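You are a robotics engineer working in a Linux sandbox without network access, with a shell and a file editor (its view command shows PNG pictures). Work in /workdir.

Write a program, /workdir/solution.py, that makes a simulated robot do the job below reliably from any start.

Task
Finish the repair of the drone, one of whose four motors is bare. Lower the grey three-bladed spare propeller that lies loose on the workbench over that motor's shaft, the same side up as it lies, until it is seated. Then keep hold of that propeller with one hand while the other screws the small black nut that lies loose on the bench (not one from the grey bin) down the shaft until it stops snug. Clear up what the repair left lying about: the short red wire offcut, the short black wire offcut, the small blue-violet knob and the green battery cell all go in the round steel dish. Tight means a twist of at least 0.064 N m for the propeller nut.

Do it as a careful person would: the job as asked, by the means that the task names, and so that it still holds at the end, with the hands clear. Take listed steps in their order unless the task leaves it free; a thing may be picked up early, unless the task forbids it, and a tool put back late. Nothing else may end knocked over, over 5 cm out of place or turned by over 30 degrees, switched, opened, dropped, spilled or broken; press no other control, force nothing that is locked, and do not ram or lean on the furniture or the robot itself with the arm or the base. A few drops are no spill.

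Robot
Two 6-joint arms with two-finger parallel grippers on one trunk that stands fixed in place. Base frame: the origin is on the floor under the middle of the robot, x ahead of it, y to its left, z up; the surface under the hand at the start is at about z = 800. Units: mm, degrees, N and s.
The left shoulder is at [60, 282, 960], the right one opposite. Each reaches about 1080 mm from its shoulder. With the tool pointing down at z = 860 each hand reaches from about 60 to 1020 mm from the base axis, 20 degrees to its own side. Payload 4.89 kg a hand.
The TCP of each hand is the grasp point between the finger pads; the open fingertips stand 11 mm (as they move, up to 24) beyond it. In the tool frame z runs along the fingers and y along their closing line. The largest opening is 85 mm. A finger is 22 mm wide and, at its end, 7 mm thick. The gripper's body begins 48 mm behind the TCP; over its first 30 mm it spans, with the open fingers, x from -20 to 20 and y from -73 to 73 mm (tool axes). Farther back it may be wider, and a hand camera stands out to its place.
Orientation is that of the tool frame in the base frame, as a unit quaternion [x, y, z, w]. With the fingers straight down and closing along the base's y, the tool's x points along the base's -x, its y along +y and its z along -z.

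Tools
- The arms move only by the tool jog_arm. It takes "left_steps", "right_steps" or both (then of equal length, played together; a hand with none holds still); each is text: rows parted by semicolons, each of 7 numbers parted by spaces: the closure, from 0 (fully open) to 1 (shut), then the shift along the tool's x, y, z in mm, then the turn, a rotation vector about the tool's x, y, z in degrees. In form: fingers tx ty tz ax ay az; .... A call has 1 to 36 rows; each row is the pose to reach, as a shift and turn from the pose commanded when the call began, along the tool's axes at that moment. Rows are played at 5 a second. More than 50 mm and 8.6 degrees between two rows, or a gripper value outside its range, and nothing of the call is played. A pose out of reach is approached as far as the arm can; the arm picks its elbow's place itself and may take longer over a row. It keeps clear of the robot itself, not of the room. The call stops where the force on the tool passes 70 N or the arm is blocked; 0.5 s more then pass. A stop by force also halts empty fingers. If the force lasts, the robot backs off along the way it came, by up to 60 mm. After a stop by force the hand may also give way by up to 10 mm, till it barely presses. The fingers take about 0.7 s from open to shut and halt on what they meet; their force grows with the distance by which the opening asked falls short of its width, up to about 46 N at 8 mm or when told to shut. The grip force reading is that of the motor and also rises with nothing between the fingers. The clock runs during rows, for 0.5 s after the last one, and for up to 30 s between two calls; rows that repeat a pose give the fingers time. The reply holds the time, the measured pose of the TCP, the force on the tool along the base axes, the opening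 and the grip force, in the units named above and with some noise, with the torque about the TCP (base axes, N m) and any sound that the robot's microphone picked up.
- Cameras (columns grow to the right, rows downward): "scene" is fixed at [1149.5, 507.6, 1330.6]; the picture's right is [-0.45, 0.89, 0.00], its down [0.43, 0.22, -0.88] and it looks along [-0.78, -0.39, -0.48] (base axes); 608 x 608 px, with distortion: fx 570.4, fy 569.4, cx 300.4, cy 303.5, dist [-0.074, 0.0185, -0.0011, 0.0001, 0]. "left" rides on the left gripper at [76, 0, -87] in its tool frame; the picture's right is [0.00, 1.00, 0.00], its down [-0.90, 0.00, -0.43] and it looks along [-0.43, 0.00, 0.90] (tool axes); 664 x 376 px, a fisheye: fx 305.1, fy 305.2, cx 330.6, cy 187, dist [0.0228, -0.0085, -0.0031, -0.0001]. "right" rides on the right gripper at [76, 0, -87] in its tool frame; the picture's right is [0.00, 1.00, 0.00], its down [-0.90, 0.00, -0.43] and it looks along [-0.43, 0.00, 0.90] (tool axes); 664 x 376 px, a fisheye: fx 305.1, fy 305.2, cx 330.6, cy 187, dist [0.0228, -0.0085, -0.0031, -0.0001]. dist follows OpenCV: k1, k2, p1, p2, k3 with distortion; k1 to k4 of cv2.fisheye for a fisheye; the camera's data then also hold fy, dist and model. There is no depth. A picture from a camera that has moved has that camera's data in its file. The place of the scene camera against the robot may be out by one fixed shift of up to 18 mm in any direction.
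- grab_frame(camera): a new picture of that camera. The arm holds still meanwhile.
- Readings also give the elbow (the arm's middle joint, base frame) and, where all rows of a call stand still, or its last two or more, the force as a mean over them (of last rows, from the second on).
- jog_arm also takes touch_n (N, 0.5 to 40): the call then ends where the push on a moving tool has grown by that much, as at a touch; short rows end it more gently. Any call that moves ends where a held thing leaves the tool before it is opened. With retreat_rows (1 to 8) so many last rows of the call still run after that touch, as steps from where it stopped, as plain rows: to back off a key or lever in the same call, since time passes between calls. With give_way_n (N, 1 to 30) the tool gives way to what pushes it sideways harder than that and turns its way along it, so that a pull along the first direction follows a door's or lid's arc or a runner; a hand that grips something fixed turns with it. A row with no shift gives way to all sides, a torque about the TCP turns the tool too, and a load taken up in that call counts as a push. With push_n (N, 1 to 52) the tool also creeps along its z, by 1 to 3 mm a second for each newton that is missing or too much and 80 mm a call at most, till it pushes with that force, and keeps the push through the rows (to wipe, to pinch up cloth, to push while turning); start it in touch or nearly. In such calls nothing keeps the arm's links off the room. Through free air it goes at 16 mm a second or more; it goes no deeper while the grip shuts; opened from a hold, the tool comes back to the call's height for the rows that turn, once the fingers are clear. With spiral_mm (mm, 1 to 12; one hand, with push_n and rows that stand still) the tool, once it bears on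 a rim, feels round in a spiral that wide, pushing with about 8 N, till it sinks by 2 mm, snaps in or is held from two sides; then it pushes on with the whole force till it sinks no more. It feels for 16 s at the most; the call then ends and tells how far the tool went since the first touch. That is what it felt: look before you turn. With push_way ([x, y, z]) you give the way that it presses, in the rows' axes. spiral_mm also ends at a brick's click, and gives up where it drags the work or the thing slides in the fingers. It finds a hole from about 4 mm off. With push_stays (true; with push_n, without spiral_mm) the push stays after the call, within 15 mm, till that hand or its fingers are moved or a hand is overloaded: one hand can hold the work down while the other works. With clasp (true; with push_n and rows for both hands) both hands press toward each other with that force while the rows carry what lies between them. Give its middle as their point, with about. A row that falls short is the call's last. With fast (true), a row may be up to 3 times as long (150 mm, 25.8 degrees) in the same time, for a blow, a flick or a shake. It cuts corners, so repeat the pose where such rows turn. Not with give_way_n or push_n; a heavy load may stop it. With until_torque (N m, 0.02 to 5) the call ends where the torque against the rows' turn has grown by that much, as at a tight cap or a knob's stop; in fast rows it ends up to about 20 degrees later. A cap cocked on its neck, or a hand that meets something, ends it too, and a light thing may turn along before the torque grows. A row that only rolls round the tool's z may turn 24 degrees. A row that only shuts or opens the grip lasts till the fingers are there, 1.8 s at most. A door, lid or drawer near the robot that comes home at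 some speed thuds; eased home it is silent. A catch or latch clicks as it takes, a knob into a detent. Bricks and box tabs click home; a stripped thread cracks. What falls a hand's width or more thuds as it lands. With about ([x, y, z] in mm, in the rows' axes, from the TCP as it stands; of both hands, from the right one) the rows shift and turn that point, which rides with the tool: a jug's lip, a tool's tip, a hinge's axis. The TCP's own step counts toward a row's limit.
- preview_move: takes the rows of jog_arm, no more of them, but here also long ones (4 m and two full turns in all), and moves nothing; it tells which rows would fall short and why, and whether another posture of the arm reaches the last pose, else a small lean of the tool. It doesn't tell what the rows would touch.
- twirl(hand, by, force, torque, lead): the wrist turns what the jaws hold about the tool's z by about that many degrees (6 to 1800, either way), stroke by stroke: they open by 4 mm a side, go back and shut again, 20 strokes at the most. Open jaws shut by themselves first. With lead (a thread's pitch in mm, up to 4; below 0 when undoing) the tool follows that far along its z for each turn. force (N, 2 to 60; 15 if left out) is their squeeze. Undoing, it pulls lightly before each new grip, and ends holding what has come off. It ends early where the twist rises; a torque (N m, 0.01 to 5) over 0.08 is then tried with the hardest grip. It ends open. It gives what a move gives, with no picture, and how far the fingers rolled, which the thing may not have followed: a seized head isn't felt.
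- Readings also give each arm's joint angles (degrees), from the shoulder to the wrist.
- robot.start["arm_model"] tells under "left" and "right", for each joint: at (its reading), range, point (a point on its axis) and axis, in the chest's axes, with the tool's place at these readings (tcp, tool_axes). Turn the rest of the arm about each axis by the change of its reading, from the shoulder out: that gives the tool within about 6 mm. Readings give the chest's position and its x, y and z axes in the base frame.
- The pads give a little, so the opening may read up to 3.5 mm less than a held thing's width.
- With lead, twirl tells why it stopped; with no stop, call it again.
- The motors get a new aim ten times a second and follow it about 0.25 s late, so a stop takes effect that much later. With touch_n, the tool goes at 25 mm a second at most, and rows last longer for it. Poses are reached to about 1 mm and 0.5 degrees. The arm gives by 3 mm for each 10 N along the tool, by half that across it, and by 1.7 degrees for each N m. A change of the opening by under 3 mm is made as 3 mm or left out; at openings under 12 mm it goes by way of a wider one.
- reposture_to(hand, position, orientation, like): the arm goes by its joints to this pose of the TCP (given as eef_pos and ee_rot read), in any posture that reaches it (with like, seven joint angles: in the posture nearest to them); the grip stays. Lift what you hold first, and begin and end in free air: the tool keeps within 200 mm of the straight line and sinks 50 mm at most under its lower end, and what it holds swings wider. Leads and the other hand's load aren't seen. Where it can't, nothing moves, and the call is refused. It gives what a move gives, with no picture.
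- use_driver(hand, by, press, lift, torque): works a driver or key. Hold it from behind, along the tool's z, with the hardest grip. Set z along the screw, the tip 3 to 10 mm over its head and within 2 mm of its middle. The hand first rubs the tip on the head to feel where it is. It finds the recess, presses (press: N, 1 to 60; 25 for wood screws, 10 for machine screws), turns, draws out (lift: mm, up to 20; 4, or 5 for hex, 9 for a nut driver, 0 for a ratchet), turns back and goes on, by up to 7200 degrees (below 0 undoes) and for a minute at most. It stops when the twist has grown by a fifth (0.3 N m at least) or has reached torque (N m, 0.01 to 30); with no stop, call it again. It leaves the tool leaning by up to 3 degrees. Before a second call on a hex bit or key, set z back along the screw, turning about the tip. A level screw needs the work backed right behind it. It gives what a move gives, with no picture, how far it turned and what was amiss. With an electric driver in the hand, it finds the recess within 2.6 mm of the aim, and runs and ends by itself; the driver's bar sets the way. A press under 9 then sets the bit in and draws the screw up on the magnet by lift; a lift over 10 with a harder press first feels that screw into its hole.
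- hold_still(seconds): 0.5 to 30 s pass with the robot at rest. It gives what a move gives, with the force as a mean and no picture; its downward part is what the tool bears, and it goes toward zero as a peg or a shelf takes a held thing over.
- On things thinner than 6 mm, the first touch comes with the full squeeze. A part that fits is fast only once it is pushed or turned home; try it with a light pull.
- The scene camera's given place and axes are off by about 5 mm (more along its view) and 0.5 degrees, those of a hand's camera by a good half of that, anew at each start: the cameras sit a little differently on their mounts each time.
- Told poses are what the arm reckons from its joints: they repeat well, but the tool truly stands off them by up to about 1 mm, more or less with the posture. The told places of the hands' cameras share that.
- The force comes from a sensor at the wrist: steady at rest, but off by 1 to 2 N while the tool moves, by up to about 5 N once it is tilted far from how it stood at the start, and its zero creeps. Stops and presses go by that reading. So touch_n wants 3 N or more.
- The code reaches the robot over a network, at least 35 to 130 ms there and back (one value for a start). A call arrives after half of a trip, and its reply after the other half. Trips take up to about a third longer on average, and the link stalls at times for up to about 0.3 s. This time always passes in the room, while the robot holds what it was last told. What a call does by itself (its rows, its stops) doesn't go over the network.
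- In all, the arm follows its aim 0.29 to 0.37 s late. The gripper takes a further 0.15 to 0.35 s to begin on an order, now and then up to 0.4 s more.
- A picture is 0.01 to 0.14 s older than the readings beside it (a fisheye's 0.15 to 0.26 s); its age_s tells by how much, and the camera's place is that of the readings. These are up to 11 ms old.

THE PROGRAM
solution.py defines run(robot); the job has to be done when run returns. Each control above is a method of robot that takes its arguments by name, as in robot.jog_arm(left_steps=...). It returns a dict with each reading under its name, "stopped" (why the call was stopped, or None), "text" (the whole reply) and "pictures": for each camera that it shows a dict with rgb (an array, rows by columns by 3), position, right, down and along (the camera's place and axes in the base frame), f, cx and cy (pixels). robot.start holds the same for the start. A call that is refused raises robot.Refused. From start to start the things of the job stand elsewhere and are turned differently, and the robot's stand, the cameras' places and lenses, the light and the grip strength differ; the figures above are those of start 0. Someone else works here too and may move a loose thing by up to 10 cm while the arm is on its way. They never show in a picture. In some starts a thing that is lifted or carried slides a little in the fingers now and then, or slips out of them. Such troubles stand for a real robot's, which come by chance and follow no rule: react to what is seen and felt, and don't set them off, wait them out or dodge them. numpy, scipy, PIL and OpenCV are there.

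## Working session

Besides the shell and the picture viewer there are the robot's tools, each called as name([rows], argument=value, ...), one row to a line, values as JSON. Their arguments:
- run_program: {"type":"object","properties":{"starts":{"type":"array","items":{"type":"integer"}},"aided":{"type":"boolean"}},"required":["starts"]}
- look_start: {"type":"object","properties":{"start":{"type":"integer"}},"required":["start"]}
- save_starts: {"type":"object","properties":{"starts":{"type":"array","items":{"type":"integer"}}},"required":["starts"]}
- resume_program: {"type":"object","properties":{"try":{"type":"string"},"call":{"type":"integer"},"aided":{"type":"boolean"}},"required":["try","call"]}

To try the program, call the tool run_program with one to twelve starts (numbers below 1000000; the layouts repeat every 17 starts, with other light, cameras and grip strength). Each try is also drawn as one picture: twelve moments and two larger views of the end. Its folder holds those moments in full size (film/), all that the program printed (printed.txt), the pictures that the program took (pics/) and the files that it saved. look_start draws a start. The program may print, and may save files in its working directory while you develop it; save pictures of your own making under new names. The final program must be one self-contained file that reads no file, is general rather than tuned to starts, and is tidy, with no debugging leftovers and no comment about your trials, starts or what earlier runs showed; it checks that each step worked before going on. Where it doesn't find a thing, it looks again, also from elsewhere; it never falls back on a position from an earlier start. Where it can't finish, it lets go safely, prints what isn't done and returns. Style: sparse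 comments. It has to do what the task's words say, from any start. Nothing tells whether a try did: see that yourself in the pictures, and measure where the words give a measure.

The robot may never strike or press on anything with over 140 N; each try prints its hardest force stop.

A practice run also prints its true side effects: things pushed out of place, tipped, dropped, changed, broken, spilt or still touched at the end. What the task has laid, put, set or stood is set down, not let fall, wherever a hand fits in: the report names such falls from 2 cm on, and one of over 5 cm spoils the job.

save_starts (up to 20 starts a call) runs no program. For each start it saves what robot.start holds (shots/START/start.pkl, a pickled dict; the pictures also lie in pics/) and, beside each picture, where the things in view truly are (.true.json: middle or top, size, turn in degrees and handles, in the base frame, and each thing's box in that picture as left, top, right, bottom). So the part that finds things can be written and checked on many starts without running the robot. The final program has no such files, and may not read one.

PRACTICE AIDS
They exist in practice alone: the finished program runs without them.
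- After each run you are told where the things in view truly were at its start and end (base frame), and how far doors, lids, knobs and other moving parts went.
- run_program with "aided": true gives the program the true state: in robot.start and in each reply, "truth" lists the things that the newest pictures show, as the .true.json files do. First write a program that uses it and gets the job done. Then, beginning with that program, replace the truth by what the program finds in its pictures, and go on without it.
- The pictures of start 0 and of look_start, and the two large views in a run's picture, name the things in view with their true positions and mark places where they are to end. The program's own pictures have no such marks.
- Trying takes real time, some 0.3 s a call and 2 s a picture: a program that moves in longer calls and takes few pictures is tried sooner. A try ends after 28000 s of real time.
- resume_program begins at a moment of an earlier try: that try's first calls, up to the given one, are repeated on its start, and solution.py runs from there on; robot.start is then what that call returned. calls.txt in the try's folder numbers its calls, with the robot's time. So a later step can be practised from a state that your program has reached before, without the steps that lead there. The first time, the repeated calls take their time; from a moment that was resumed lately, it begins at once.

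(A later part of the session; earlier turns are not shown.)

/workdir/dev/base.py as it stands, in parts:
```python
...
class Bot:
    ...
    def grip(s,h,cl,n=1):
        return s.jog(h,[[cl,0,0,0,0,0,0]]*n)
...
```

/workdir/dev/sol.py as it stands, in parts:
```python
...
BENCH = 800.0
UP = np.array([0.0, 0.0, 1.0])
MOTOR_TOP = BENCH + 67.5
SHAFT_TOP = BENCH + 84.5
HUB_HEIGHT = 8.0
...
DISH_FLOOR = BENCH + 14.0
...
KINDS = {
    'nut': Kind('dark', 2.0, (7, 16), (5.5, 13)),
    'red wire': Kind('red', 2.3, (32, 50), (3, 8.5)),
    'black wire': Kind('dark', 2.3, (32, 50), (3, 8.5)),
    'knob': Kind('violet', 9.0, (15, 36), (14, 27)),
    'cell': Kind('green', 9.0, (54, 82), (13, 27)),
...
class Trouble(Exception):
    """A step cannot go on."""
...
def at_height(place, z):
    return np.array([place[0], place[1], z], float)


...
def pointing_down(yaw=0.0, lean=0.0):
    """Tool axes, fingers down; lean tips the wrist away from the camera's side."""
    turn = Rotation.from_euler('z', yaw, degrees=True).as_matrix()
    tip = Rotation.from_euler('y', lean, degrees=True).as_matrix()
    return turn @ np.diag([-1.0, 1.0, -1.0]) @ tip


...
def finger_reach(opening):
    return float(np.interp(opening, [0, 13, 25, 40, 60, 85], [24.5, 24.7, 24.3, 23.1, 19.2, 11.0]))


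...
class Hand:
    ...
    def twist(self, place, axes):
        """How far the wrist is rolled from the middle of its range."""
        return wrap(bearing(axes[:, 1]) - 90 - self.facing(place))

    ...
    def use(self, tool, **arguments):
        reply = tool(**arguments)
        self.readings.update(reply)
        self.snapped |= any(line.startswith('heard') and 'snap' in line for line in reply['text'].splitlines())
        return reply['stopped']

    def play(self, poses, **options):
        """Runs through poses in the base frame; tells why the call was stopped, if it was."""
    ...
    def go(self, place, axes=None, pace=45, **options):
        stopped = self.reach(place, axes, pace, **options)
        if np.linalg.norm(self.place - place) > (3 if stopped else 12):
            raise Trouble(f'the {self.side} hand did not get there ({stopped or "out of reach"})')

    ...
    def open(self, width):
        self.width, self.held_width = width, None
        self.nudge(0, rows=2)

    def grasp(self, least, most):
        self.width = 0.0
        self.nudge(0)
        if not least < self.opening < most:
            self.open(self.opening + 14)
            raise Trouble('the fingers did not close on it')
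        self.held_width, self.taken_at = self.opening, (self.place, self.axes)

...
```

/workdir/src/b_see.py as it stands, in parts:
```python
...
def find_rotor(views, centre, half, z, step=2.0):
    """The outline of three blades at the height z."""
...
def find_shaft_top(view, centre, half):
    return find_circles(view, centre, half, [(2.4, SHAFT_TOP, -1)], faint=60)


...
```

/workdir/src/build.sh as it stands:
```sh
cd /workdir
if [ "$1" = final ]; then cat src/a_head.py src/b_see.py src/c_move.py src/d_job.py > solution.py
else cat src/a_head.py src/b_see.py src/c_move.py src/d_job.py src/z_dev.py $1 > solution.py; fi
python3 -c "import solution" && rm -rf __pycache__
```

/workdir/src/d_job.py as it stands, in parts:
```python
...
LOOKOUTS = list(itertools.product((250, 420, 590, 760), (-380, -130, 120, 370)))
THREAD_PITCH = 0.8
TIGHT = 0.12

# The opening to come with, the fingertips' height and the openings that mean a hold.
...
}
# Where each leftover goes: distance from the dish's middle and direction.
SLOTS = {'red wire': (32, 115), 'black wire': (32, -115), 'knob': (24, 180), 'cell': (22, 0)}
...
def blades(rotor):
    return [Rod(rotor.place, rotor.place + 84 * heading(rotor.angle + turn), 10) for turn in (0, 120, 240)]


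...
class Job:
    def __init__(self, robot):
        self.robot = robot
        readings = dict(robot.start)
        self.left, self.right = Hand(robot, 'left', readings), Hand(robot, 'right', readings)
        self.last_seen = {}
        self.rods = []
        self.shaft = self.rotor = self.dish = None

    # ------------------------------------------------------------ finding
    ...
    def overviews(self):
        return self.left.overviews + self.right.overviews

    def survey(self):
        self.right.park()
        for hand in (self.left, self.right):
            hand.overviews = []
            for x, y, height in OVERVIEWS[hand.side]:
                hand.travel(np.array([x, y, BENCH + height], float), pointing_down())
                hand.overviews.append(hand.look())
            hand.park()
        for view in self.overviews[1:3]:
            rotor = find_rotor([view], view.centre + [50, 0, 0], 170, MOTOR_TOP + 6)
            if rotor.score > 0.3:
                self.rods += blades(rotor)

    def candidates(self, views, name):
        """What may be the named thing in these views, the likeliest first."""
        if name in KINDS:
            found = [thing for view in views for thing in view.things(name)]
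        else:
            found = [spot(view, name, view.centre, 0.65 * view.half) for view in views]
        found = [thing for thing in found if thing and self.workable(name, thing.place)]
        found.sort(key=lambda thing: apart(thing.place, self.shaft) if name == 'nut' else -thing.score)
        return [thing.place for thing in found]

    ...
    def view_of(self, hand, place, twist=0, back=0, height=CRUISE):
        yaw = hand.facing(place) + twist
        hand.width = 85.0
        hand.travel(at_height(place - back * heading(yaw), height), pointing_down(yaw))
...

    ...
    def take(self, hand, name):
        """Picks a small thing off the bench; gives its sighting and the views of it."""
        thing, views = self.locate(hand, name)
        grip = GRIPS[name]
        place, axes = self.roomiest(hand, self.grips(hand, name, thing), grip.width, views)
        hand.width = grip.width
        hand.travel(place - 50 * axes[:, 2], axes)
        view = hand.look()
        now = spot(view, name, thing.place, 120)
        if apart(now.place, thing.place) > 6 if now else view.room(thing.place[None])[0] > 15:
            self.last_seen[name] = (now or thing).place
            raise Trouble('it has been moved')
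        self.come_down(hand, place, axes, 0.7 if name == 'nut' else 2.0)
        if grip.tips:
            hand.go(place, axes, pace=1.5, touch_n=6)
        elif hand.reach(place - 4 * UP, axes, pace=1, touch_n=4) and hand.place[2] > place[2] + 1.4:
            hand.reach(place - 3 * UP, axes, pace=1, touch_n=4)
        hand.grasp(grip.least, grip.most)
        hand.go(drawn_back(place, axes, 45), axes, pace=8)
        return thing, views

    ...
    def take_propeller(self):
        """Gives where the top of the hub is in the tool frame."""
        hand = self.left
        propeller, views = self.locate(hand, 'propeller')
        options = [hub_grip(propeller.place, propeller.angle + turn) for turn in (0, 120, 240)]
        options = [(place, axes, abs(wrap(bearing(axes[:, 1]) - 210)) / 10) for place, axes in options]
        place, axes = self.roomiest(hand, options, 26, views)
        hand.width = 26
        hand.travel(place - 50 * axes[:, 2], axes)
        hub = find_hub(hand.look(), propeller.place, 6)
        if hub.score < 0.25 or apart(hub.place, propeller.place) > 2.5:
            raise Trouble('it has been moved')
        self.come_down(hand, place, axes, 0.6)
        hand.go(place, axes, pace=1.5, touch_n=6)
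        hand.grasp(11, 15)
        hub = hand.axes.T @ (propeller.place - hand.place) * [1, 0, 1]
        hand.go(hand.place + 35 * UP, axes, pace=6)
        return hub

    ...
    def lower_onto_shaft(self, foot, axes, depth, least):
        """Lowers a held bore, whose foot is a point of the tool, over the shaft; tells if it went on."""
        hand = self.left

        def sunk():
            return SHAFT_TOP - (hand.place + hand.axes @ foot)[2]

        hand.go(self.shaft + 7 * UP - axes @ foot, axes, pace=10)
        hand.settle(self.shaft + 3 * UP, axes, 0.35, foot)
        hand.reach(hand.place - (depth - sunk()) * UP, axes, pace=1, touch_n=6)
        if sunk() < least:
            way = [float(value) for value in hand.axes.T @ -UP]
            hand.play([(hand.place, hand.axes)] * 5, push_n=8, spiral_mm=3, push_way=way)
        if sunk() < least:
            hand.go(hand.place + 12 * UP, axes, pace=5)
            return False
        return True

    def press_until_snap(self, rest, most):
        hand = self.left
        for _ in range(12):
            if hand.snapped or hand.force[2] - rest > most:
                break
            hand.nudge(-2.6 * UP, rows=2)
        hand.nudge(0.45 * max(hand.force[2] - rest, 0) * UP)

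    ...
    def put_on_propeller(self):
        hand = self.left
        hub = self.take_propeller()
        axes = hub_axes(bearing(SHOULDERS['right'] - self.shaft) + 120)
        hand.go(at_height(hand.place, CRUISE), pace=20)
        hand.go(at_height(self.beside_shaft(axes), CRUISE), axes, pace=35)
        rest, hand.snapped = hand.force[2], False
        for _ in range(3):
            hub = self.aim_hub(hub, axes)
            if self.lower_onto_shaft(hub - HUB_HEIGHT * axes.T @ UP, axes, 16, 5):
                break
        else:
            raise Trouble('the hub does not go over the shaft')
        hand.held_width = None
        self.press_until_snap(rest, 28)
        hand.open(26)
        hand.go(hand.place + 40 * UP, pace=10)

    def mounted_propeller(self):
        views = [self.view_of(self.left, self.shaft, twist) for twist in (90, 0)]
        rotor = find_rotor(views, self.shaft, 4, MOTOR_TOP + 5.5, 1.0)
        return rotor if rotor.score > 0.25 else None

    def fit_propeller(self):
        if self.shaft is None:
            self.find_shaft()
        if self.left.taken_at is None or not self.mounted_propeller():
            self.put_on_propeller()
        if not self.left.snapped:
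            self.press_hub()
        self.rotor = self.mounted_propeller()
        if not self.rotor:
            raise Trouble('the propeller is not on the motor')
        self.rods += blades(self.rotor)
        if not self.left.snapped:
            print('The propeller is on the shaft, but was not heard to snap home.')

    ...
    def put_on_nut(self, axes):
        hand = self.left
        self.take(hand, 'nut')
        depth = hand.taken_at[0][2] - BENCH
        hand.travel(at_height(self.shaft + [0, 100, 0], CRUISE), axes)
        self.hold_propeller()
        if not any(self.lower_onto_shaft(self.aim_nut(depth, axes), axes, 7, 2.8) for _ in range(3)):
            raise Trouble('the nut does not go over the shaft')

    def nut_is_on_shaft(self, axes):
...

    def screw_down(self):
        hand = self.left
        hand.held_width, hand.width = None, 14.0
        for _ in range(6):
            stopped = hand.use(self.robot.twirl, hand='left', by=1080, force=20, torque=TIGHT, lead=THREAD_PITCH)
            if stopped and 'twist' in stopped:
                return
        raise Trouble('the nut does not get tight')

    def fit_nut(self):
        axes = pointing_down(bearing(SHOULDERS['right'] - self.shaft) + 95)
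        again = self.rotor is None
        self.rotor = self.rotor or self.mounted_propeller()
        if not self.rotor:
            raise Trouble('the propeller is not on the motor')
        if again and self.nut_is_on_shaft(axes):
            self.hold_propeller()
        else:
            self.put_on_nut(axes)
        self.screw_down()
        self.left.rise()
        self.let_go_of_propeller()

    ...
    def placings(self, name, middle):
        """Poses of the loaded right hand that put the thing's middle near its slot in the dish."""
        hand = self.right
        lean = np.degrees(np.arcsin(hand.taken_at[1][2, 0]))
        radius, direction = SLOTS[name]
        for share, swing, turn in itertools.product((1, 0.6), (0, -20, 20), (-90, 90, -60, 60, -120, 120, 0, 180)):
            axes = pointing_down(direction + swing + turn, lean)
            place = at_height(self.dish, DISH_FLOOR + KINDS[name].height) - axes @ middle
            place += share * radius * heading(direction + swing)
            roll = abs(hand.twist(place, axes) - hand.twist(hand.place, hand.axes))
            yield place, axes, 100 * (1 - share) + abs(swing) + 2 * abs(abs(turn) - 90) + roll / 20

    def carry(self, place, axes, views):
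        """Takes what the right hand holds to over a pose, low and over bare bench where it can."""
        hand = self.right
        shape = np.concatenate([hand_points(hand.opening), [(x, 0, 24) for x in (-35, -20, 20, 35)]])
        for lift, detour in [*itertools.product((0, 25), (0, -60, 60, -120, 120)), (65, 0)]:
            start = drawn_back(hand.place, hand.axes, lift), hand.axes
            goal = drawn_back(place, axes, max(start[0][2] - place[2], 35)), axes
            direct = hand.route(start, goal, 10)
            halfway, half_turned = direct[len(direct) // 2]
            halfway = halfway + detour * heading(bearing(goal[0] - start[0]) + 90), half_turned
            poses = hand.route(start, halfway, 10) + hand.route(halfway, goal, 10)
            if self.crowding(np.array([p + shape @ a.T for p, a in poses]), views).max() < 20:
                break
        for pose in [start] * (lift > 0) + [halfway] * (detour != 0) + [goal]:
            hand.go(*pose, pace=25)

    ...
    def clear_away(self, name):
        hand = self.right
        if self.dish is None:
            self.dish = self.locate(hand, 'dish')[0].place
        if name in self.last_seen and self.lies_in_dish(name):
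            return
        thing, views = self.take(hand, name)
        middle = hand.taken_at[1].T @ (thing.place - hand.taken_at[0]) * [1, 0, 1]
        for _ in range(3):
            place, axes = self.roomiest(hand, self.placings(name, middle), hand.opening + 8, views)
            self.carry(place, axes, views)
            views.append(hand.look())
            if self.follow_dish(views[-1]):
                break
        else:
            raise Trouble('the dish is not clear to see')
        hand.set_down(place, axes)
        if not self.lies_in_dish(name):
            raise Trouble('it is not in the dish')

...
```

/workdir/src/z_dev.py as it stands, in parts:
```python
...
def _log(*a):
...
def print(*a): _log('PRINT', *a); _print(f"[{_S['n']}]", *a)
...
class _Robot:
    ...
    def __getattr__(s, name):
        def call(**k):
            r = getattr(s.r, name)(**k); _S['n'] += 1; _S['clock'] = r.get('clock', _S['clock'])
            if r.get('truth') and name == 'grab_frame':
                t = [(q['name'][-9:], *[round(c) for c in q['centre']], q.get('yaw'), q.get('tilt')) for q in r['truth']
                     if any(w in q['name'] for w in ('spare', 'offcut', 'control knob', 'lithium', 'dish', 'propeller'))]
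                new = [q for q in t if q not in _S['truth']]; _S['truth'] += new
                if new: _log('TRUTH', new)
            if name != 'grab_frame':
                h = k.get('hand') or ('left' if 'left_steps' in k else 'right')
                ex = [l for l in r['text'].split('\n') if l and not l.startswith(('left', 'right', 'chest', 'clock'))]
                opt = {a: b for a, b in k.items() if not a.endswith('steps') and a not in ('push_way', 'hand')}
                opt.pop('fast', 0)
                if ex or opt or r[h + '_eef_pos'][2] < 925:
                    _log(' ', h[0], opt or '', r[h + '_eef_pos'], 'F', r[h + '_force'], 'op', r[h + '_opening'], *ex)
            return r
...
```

```bash
cd /workdir && cat > dev/ed.py <<'E'
def sub(fn, a, b):
    s=open(fn).read(); assert s.count(a)==1,(fn,s.count(a),a); open(fn,'w').write(s.replace(a,b))
def between(fn, a, b, new):
    s=open(fn).read(); i=s.index(a); j=s.index(b,i); open(fn,'w').write(s[:i]+new+s[j:])
A,B,C,D,Z=['/workdir/src/'+n+'.py' for n in('a_head','b_see','c_move','d_job','z_dev')]
E
python3 - <<'E'
import sys; sys.path.insert(0,'dev')
from ed import *
between(D,"# Where each leftover goes","Rod = ","""# Where each leftover goes: x and y from the dish's middle, and the way it is to lie.
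SLOTS = {'red wire': (-7, 22, 90), 'black wire': (-7, -22, 90), 'knob': (-29, 0, 0), 'cell': (22, 0, 90)}
""")
sub(D,"        self.last_seen = {}\n","        self.last_seen = {}\n        self.lifted = set()\n")
between(D,"        for view in self.overviews[1:3]:","    def candidates","""        rotors = [find_rotor([view], view.centre + [50, 0, 0], 170, MOTOR_TOP + 6) for view in self.overviews[1:3]]
        self.rods = blades(max(rotors, key=lambda rotor: rotor.score))

""")
sub(D,"        hand.grasp(grip.least, grip.most)\n","        hand.grasp(grip.least, grip.most)\n        self.lifted.add(name)\n")
sub(D,"        hand.grasp(11, 15)\n","        hand.grasp(11, 15)\n        self.lifted.add('propeller')\n")
between(D,"        if sunk() < least:\n            way","    def press_until_snap","""        for feel in ({}, {'spiral_mm': 3}):
            if sunk() < least:
                hand.play([(hand.place, hand.axes)] * 6, push_n=8, push_way=(hand.axes.T @ -UP).tolist(), **feel)
        if sunk() < least:
            hand.go(hand.place + 12 * UP, axes, pace=5)
            return False
        return True

""")
sub(D,"""        hand.open(26)
""","""        self.shaft = at_height(hand.place + hand.axes @ hub, SHAFT_TOP)
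        hand.open(26)
""")
between(D,"    def mounted_propeller","    def fit_propeller",'''    def mounted_propeller(self):
        views = [self.view_of(self.left, self.shaft, twist) for twist in (90, 0)]
        rotor = find_rotor(views, self.shaft, 8, MOTOR_TOP + 5.5, 1.0)
        if rotor.score < 0.25:
            return None
        tops = [find_shaft_top(view, rotor.place, 3) for view in views]
        self.shaft = np.mean([top.place for top in tops if top.score > 0.25] or [self.shaft], 0)
        return rotor

''')
sub(D,"if self.left.taken_at is None or not","if 'propeller' not in self.lifted or not")
between(D,"    def screw_down","    def fit_nut",'''    def screw_down(self):
        hand = self.left
        hand.held_width, hand.width = None, 14.0
        place, rolled = hand.place, 0.0
        for _ in range(5):
            stopped = hand.use(self.robot.twirl, hand='left', by=1080, force=20, torque=TIGHT, lead=THREAD_PITCH)
            if stopped and 'twist' in stopped:
                return
            rolled += hand.readings['fingers rolled']
            level = max(place[2] - THREAD_PITCH * rolled / 360, MOTOR_TOP + HUB_HEIGHT + finger_reach(9) + 2)
            hand.go(at_height(place, level))
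        raise Trouble('the nut does not get tight')

''')
sub(D,"        again = self.rotor is None\n","")
sub(D,"if again and self.nut_is_on_shaft(axes)","if 'nut' in self.lifted and self.nut_is_on_shaft(axes)")
between(D,"        radius, direction = SLOTS[name]","    def carry","""        x, y, direction = SLOTS[name]
        for share, turn, skew in itertools.product((1, 0.8, 0.5), (0, 180), (0, -15, 15, -45, 45, 90)):
            axes = pointing_down(direction + turn + skew, lean)
            place = at_height(self.dish + [share * x, share * y, 0], DISH_FLOOR + KINDS[name].height) - axes @ middle
            roll = abs(hand.twist(place, axes) - hand.twist(hand.place, hand.axes))
            yield place, axes, 300 * (1 - share) + 3 * abs(skew) + roll / 20

""")
sub(D,"if name in self.last_seen and self.lies_in_dish","if name in self.lifted and self.lies_in_dish")
sub(Z,"            if r.get('truth') and","            if name == 'twirl': _log('keys', [q for q in r if not q.startswith(('left', 'right'))])\n            if r.get('truth') and")
E
grep -rn "fingers.rolled" dev/*.py runs/*/printed.txt | head -3 | cut -c1-200; ls runs/019_start2; sh src/build.sh
```

```text
runs/012_start0/printed.txt:3:['fingers rolled: 360.0', 'strokes: 4']
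runs/012_start0/printed.txt:7:['fingers rolled: 720.0', 'strokes: 6']
runs/012_start0/printed.txt:11:['fingers rolled: 1010.0', 'strokes: 7']
calls.txt
film
film.png
log.txt
pics
printed.txt
solution.py
```

```bash
cd /workdir && cat > dev/e15.py <<'E'

def run(robot):
    r = robot.twirl(hand='left', by=30, force=20, torque=0.12, lead=0.8)
    print({k: v for k, v in r.items() if not k.startswith(('left', 'right', 'truth', 'text'))})
E
sh src/build.sh dev/e15.py
```

```text
(no output)
```

run_program(starts=[0], aided=true)

```text
start 0: the program ran to its end; ended at 3 s after 1 calls; force stops 0; side effects: none; picture: runs/020_start0/film.png
truly, at the start (base frame, mm): drone motor middle [752.0, 77.0, 859.0], turned to 0.0 degrees (shut 0.0, open 360.0); clockwise spare propeller middle [481.0, 427.0, 805.0], turned -15.0 degrees; lithium cell middle [319.0, -85.0, 809.0], turned 17.0 degrees; steel parts dish middle [481.0, -291.0, 815.0], turned -122.0 degrees; control knob middle [386.0, -76.0, 810.0], turned -37.0 degrees; wire offcut middle [436.0, 1.0, 802.0], turned -35.0 degrees; wire offcut middle [503.0, -39.0, 802.0], turned -57.0 degrees; propeller nut middle [701.0, -110.0, 879.0], turned 180.0 degrees; deep kit box catch middle [635.0, -254.0, 854.0], turned to 90.0 degrees (shut 0.0, open 90.0); anticlockwise propeller middle [692.0, -97.0, 873.0], turned 180.0 degrees; drone motor middle [701.0, -110.0, 859.0], turned to -0.0 degrees (shut 0.0, open 360.0); pitch stick middle [688.0, 364.0, 861.0], turned to 0.0 degrees (shut -28.0, open 28.0); joystick module middle [662.0, -294.0, 851.0], turned 67.0 degrees; sensor board middle [681.0, -239.0, 833.0], turned -113.0 degrees; deep kit box catch middle [601.0, -335.0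, 854.0], turned to 90.0 degrees (shut 0.0, open 90.0); servo plug middle [616.0, -338.0, 857.0], turned 167.0 degrees
truly, at the end (base frame, mm): drone motor middle [752.0, 77.0, 859.0], turned to 0.0 degrees (shut 0.0, open 360.0); clockwise spare propeller middle [481.0, 427.0, 805.0], turned -15.0 degrees; lithium cell middle [319.0, -85.0, 809.0], turned 17.0 degrees; steel parts dish middle [481.0, -291.0, 815.0], turned -122.0 degrees; control knob middle [386.0, -76.0, 810.0], turned -37.0 degrees; wire offcut middle [436.0, 1.0, 802.0], turned -35.0 degrees; wire offcut middle [503.0, -39.0, 802.0], turned -57.0 degrees; propeller nut middle [701.0, -110.0, 879.0], turned 180.0 degrees; deep kit box catch middle [635.0, -254.0, 854.0], turned to 90.0 degrees (shut 0.0, open 90.0); anticlockwise propeller middle [692.0, -97.0, 873.0], turned 180.0 degrees; drone motor middle [701.0, -110.0, 859.0], turned to -0.0 degrees (shut 0.0, open 360.0); pitch stick middle [688.0, 364.0, 861.0], turned to 0.0 degrees (shut -28.0, open 28.0); joystick module middle [662.0, -294.0, 851.0], turned 67.0 degrees; sensor board middle [681.0, -239.0, 833.0], turned -113.0 degrees; deep kit box catch middle [601.0, -335.0, 854.0], turned to 90.0 degrees (shut 0.0, open 90.0); servo plug middle [616.0, -338.0, 857.0], turned 167.0 degrees
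truly, parts that move: drone motor turns from 0 (shut) to 360 (open) degrees: 0 at the start, 0 to 0 on the way, 0 at the end; deep kit box catch turns from 0 (shut) to 90 (open) degrees: 90 at the start, 90 to 90 on the way, 90 at the end; drone motor turns from 0 (shut) to 360 (open) degrees: -0 at the start, -0 to -0 on the way, -0 at the end; pitch stick turns from -28 (shut) to 28 (open) degrees: 0 at the start, 0 to 0 on the way, 0 at the end; deep kit box catch turns from 0 (shut) to 90 (open) degrees: 90 at the start, 90 to 90 on the way, 90 at the end
[0] {'stopped': 'the jaws are shut, and hold nothing', 'clock': 3.1, 'chest position': [0.0, -0.1, 959.9], 'chest axes': [[1.0, 0.0, 0.0], [0.0, 1.0, 0.0], [0.0, 0.0, 1.0]], 'fingers rolled': 0.0, 'strokes': 0, 'pictures': {}}
```

```bash
cd /workdir && python3 - <<'E'
import sys; sys.path.insert(0,'dev')
from ed import *
between(D,"    def screw_down","    def fit_nut",'''    def turn_nut(self, degrees):
        """Tells whether the nut came to a stop."""
        hand = self.left
        hand.held_width, hand.width = None, 14.0
        stopped = hand.use(self.robot.twirl, hand='left', by=degrees, force=20, torque=TIGHT,
                           lead=float(np.copysign(THREAD_PITCH, degrees)))
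        self.nut_turns += np.copysign(hand.readings['fingers rolled'], degrees) / 360
        if stopped and 'twist' not in stopped:
            raise Trouble(stopped)
        return bool(stopped)

    def screw_down(self):
        hand = self.left
        place, eased = hand.place, False
        for _ in range(6):
            if self.turn_nut(1080):
                if eased or self.nut_turns > THREAD_TURNS - 1.5:
                    return
                self.turn_nut(-270)
                eased = True
            to_go = THREAD_PITCH * np.clip(THREAD_TURNS - self.nut_turns, 0, THREAD_TURNS)
            hand.go(at_height(place, MOTOR_TOP + HUB_HEIGHT + to_go + finger_reach(9) + 2.5))
        raise Trouble('the nut does not get tight')

''')
sub(D,"THREAD_PITCH = 0.8\n","THREAD_PITCH = 0.8\nTHREAD_TURNS = 6\n")
sub(D,"        self.rods = []\n","        self.rods = []\n        self.nut_turns = 0.0\n")
sub(D,"        depth = hand.taken_at[0][2] - BENCH\n","        depth, self.nut_turns = hand.taken_at[0][2] - BENCH, 0.0\n")
sub(Z,"            if name == 'twirl': _log('keys', [q for q in r if not q.startswith(('left', 'right'))])\n","")
E
sh src/build.sh
```

```text
(no output)
```

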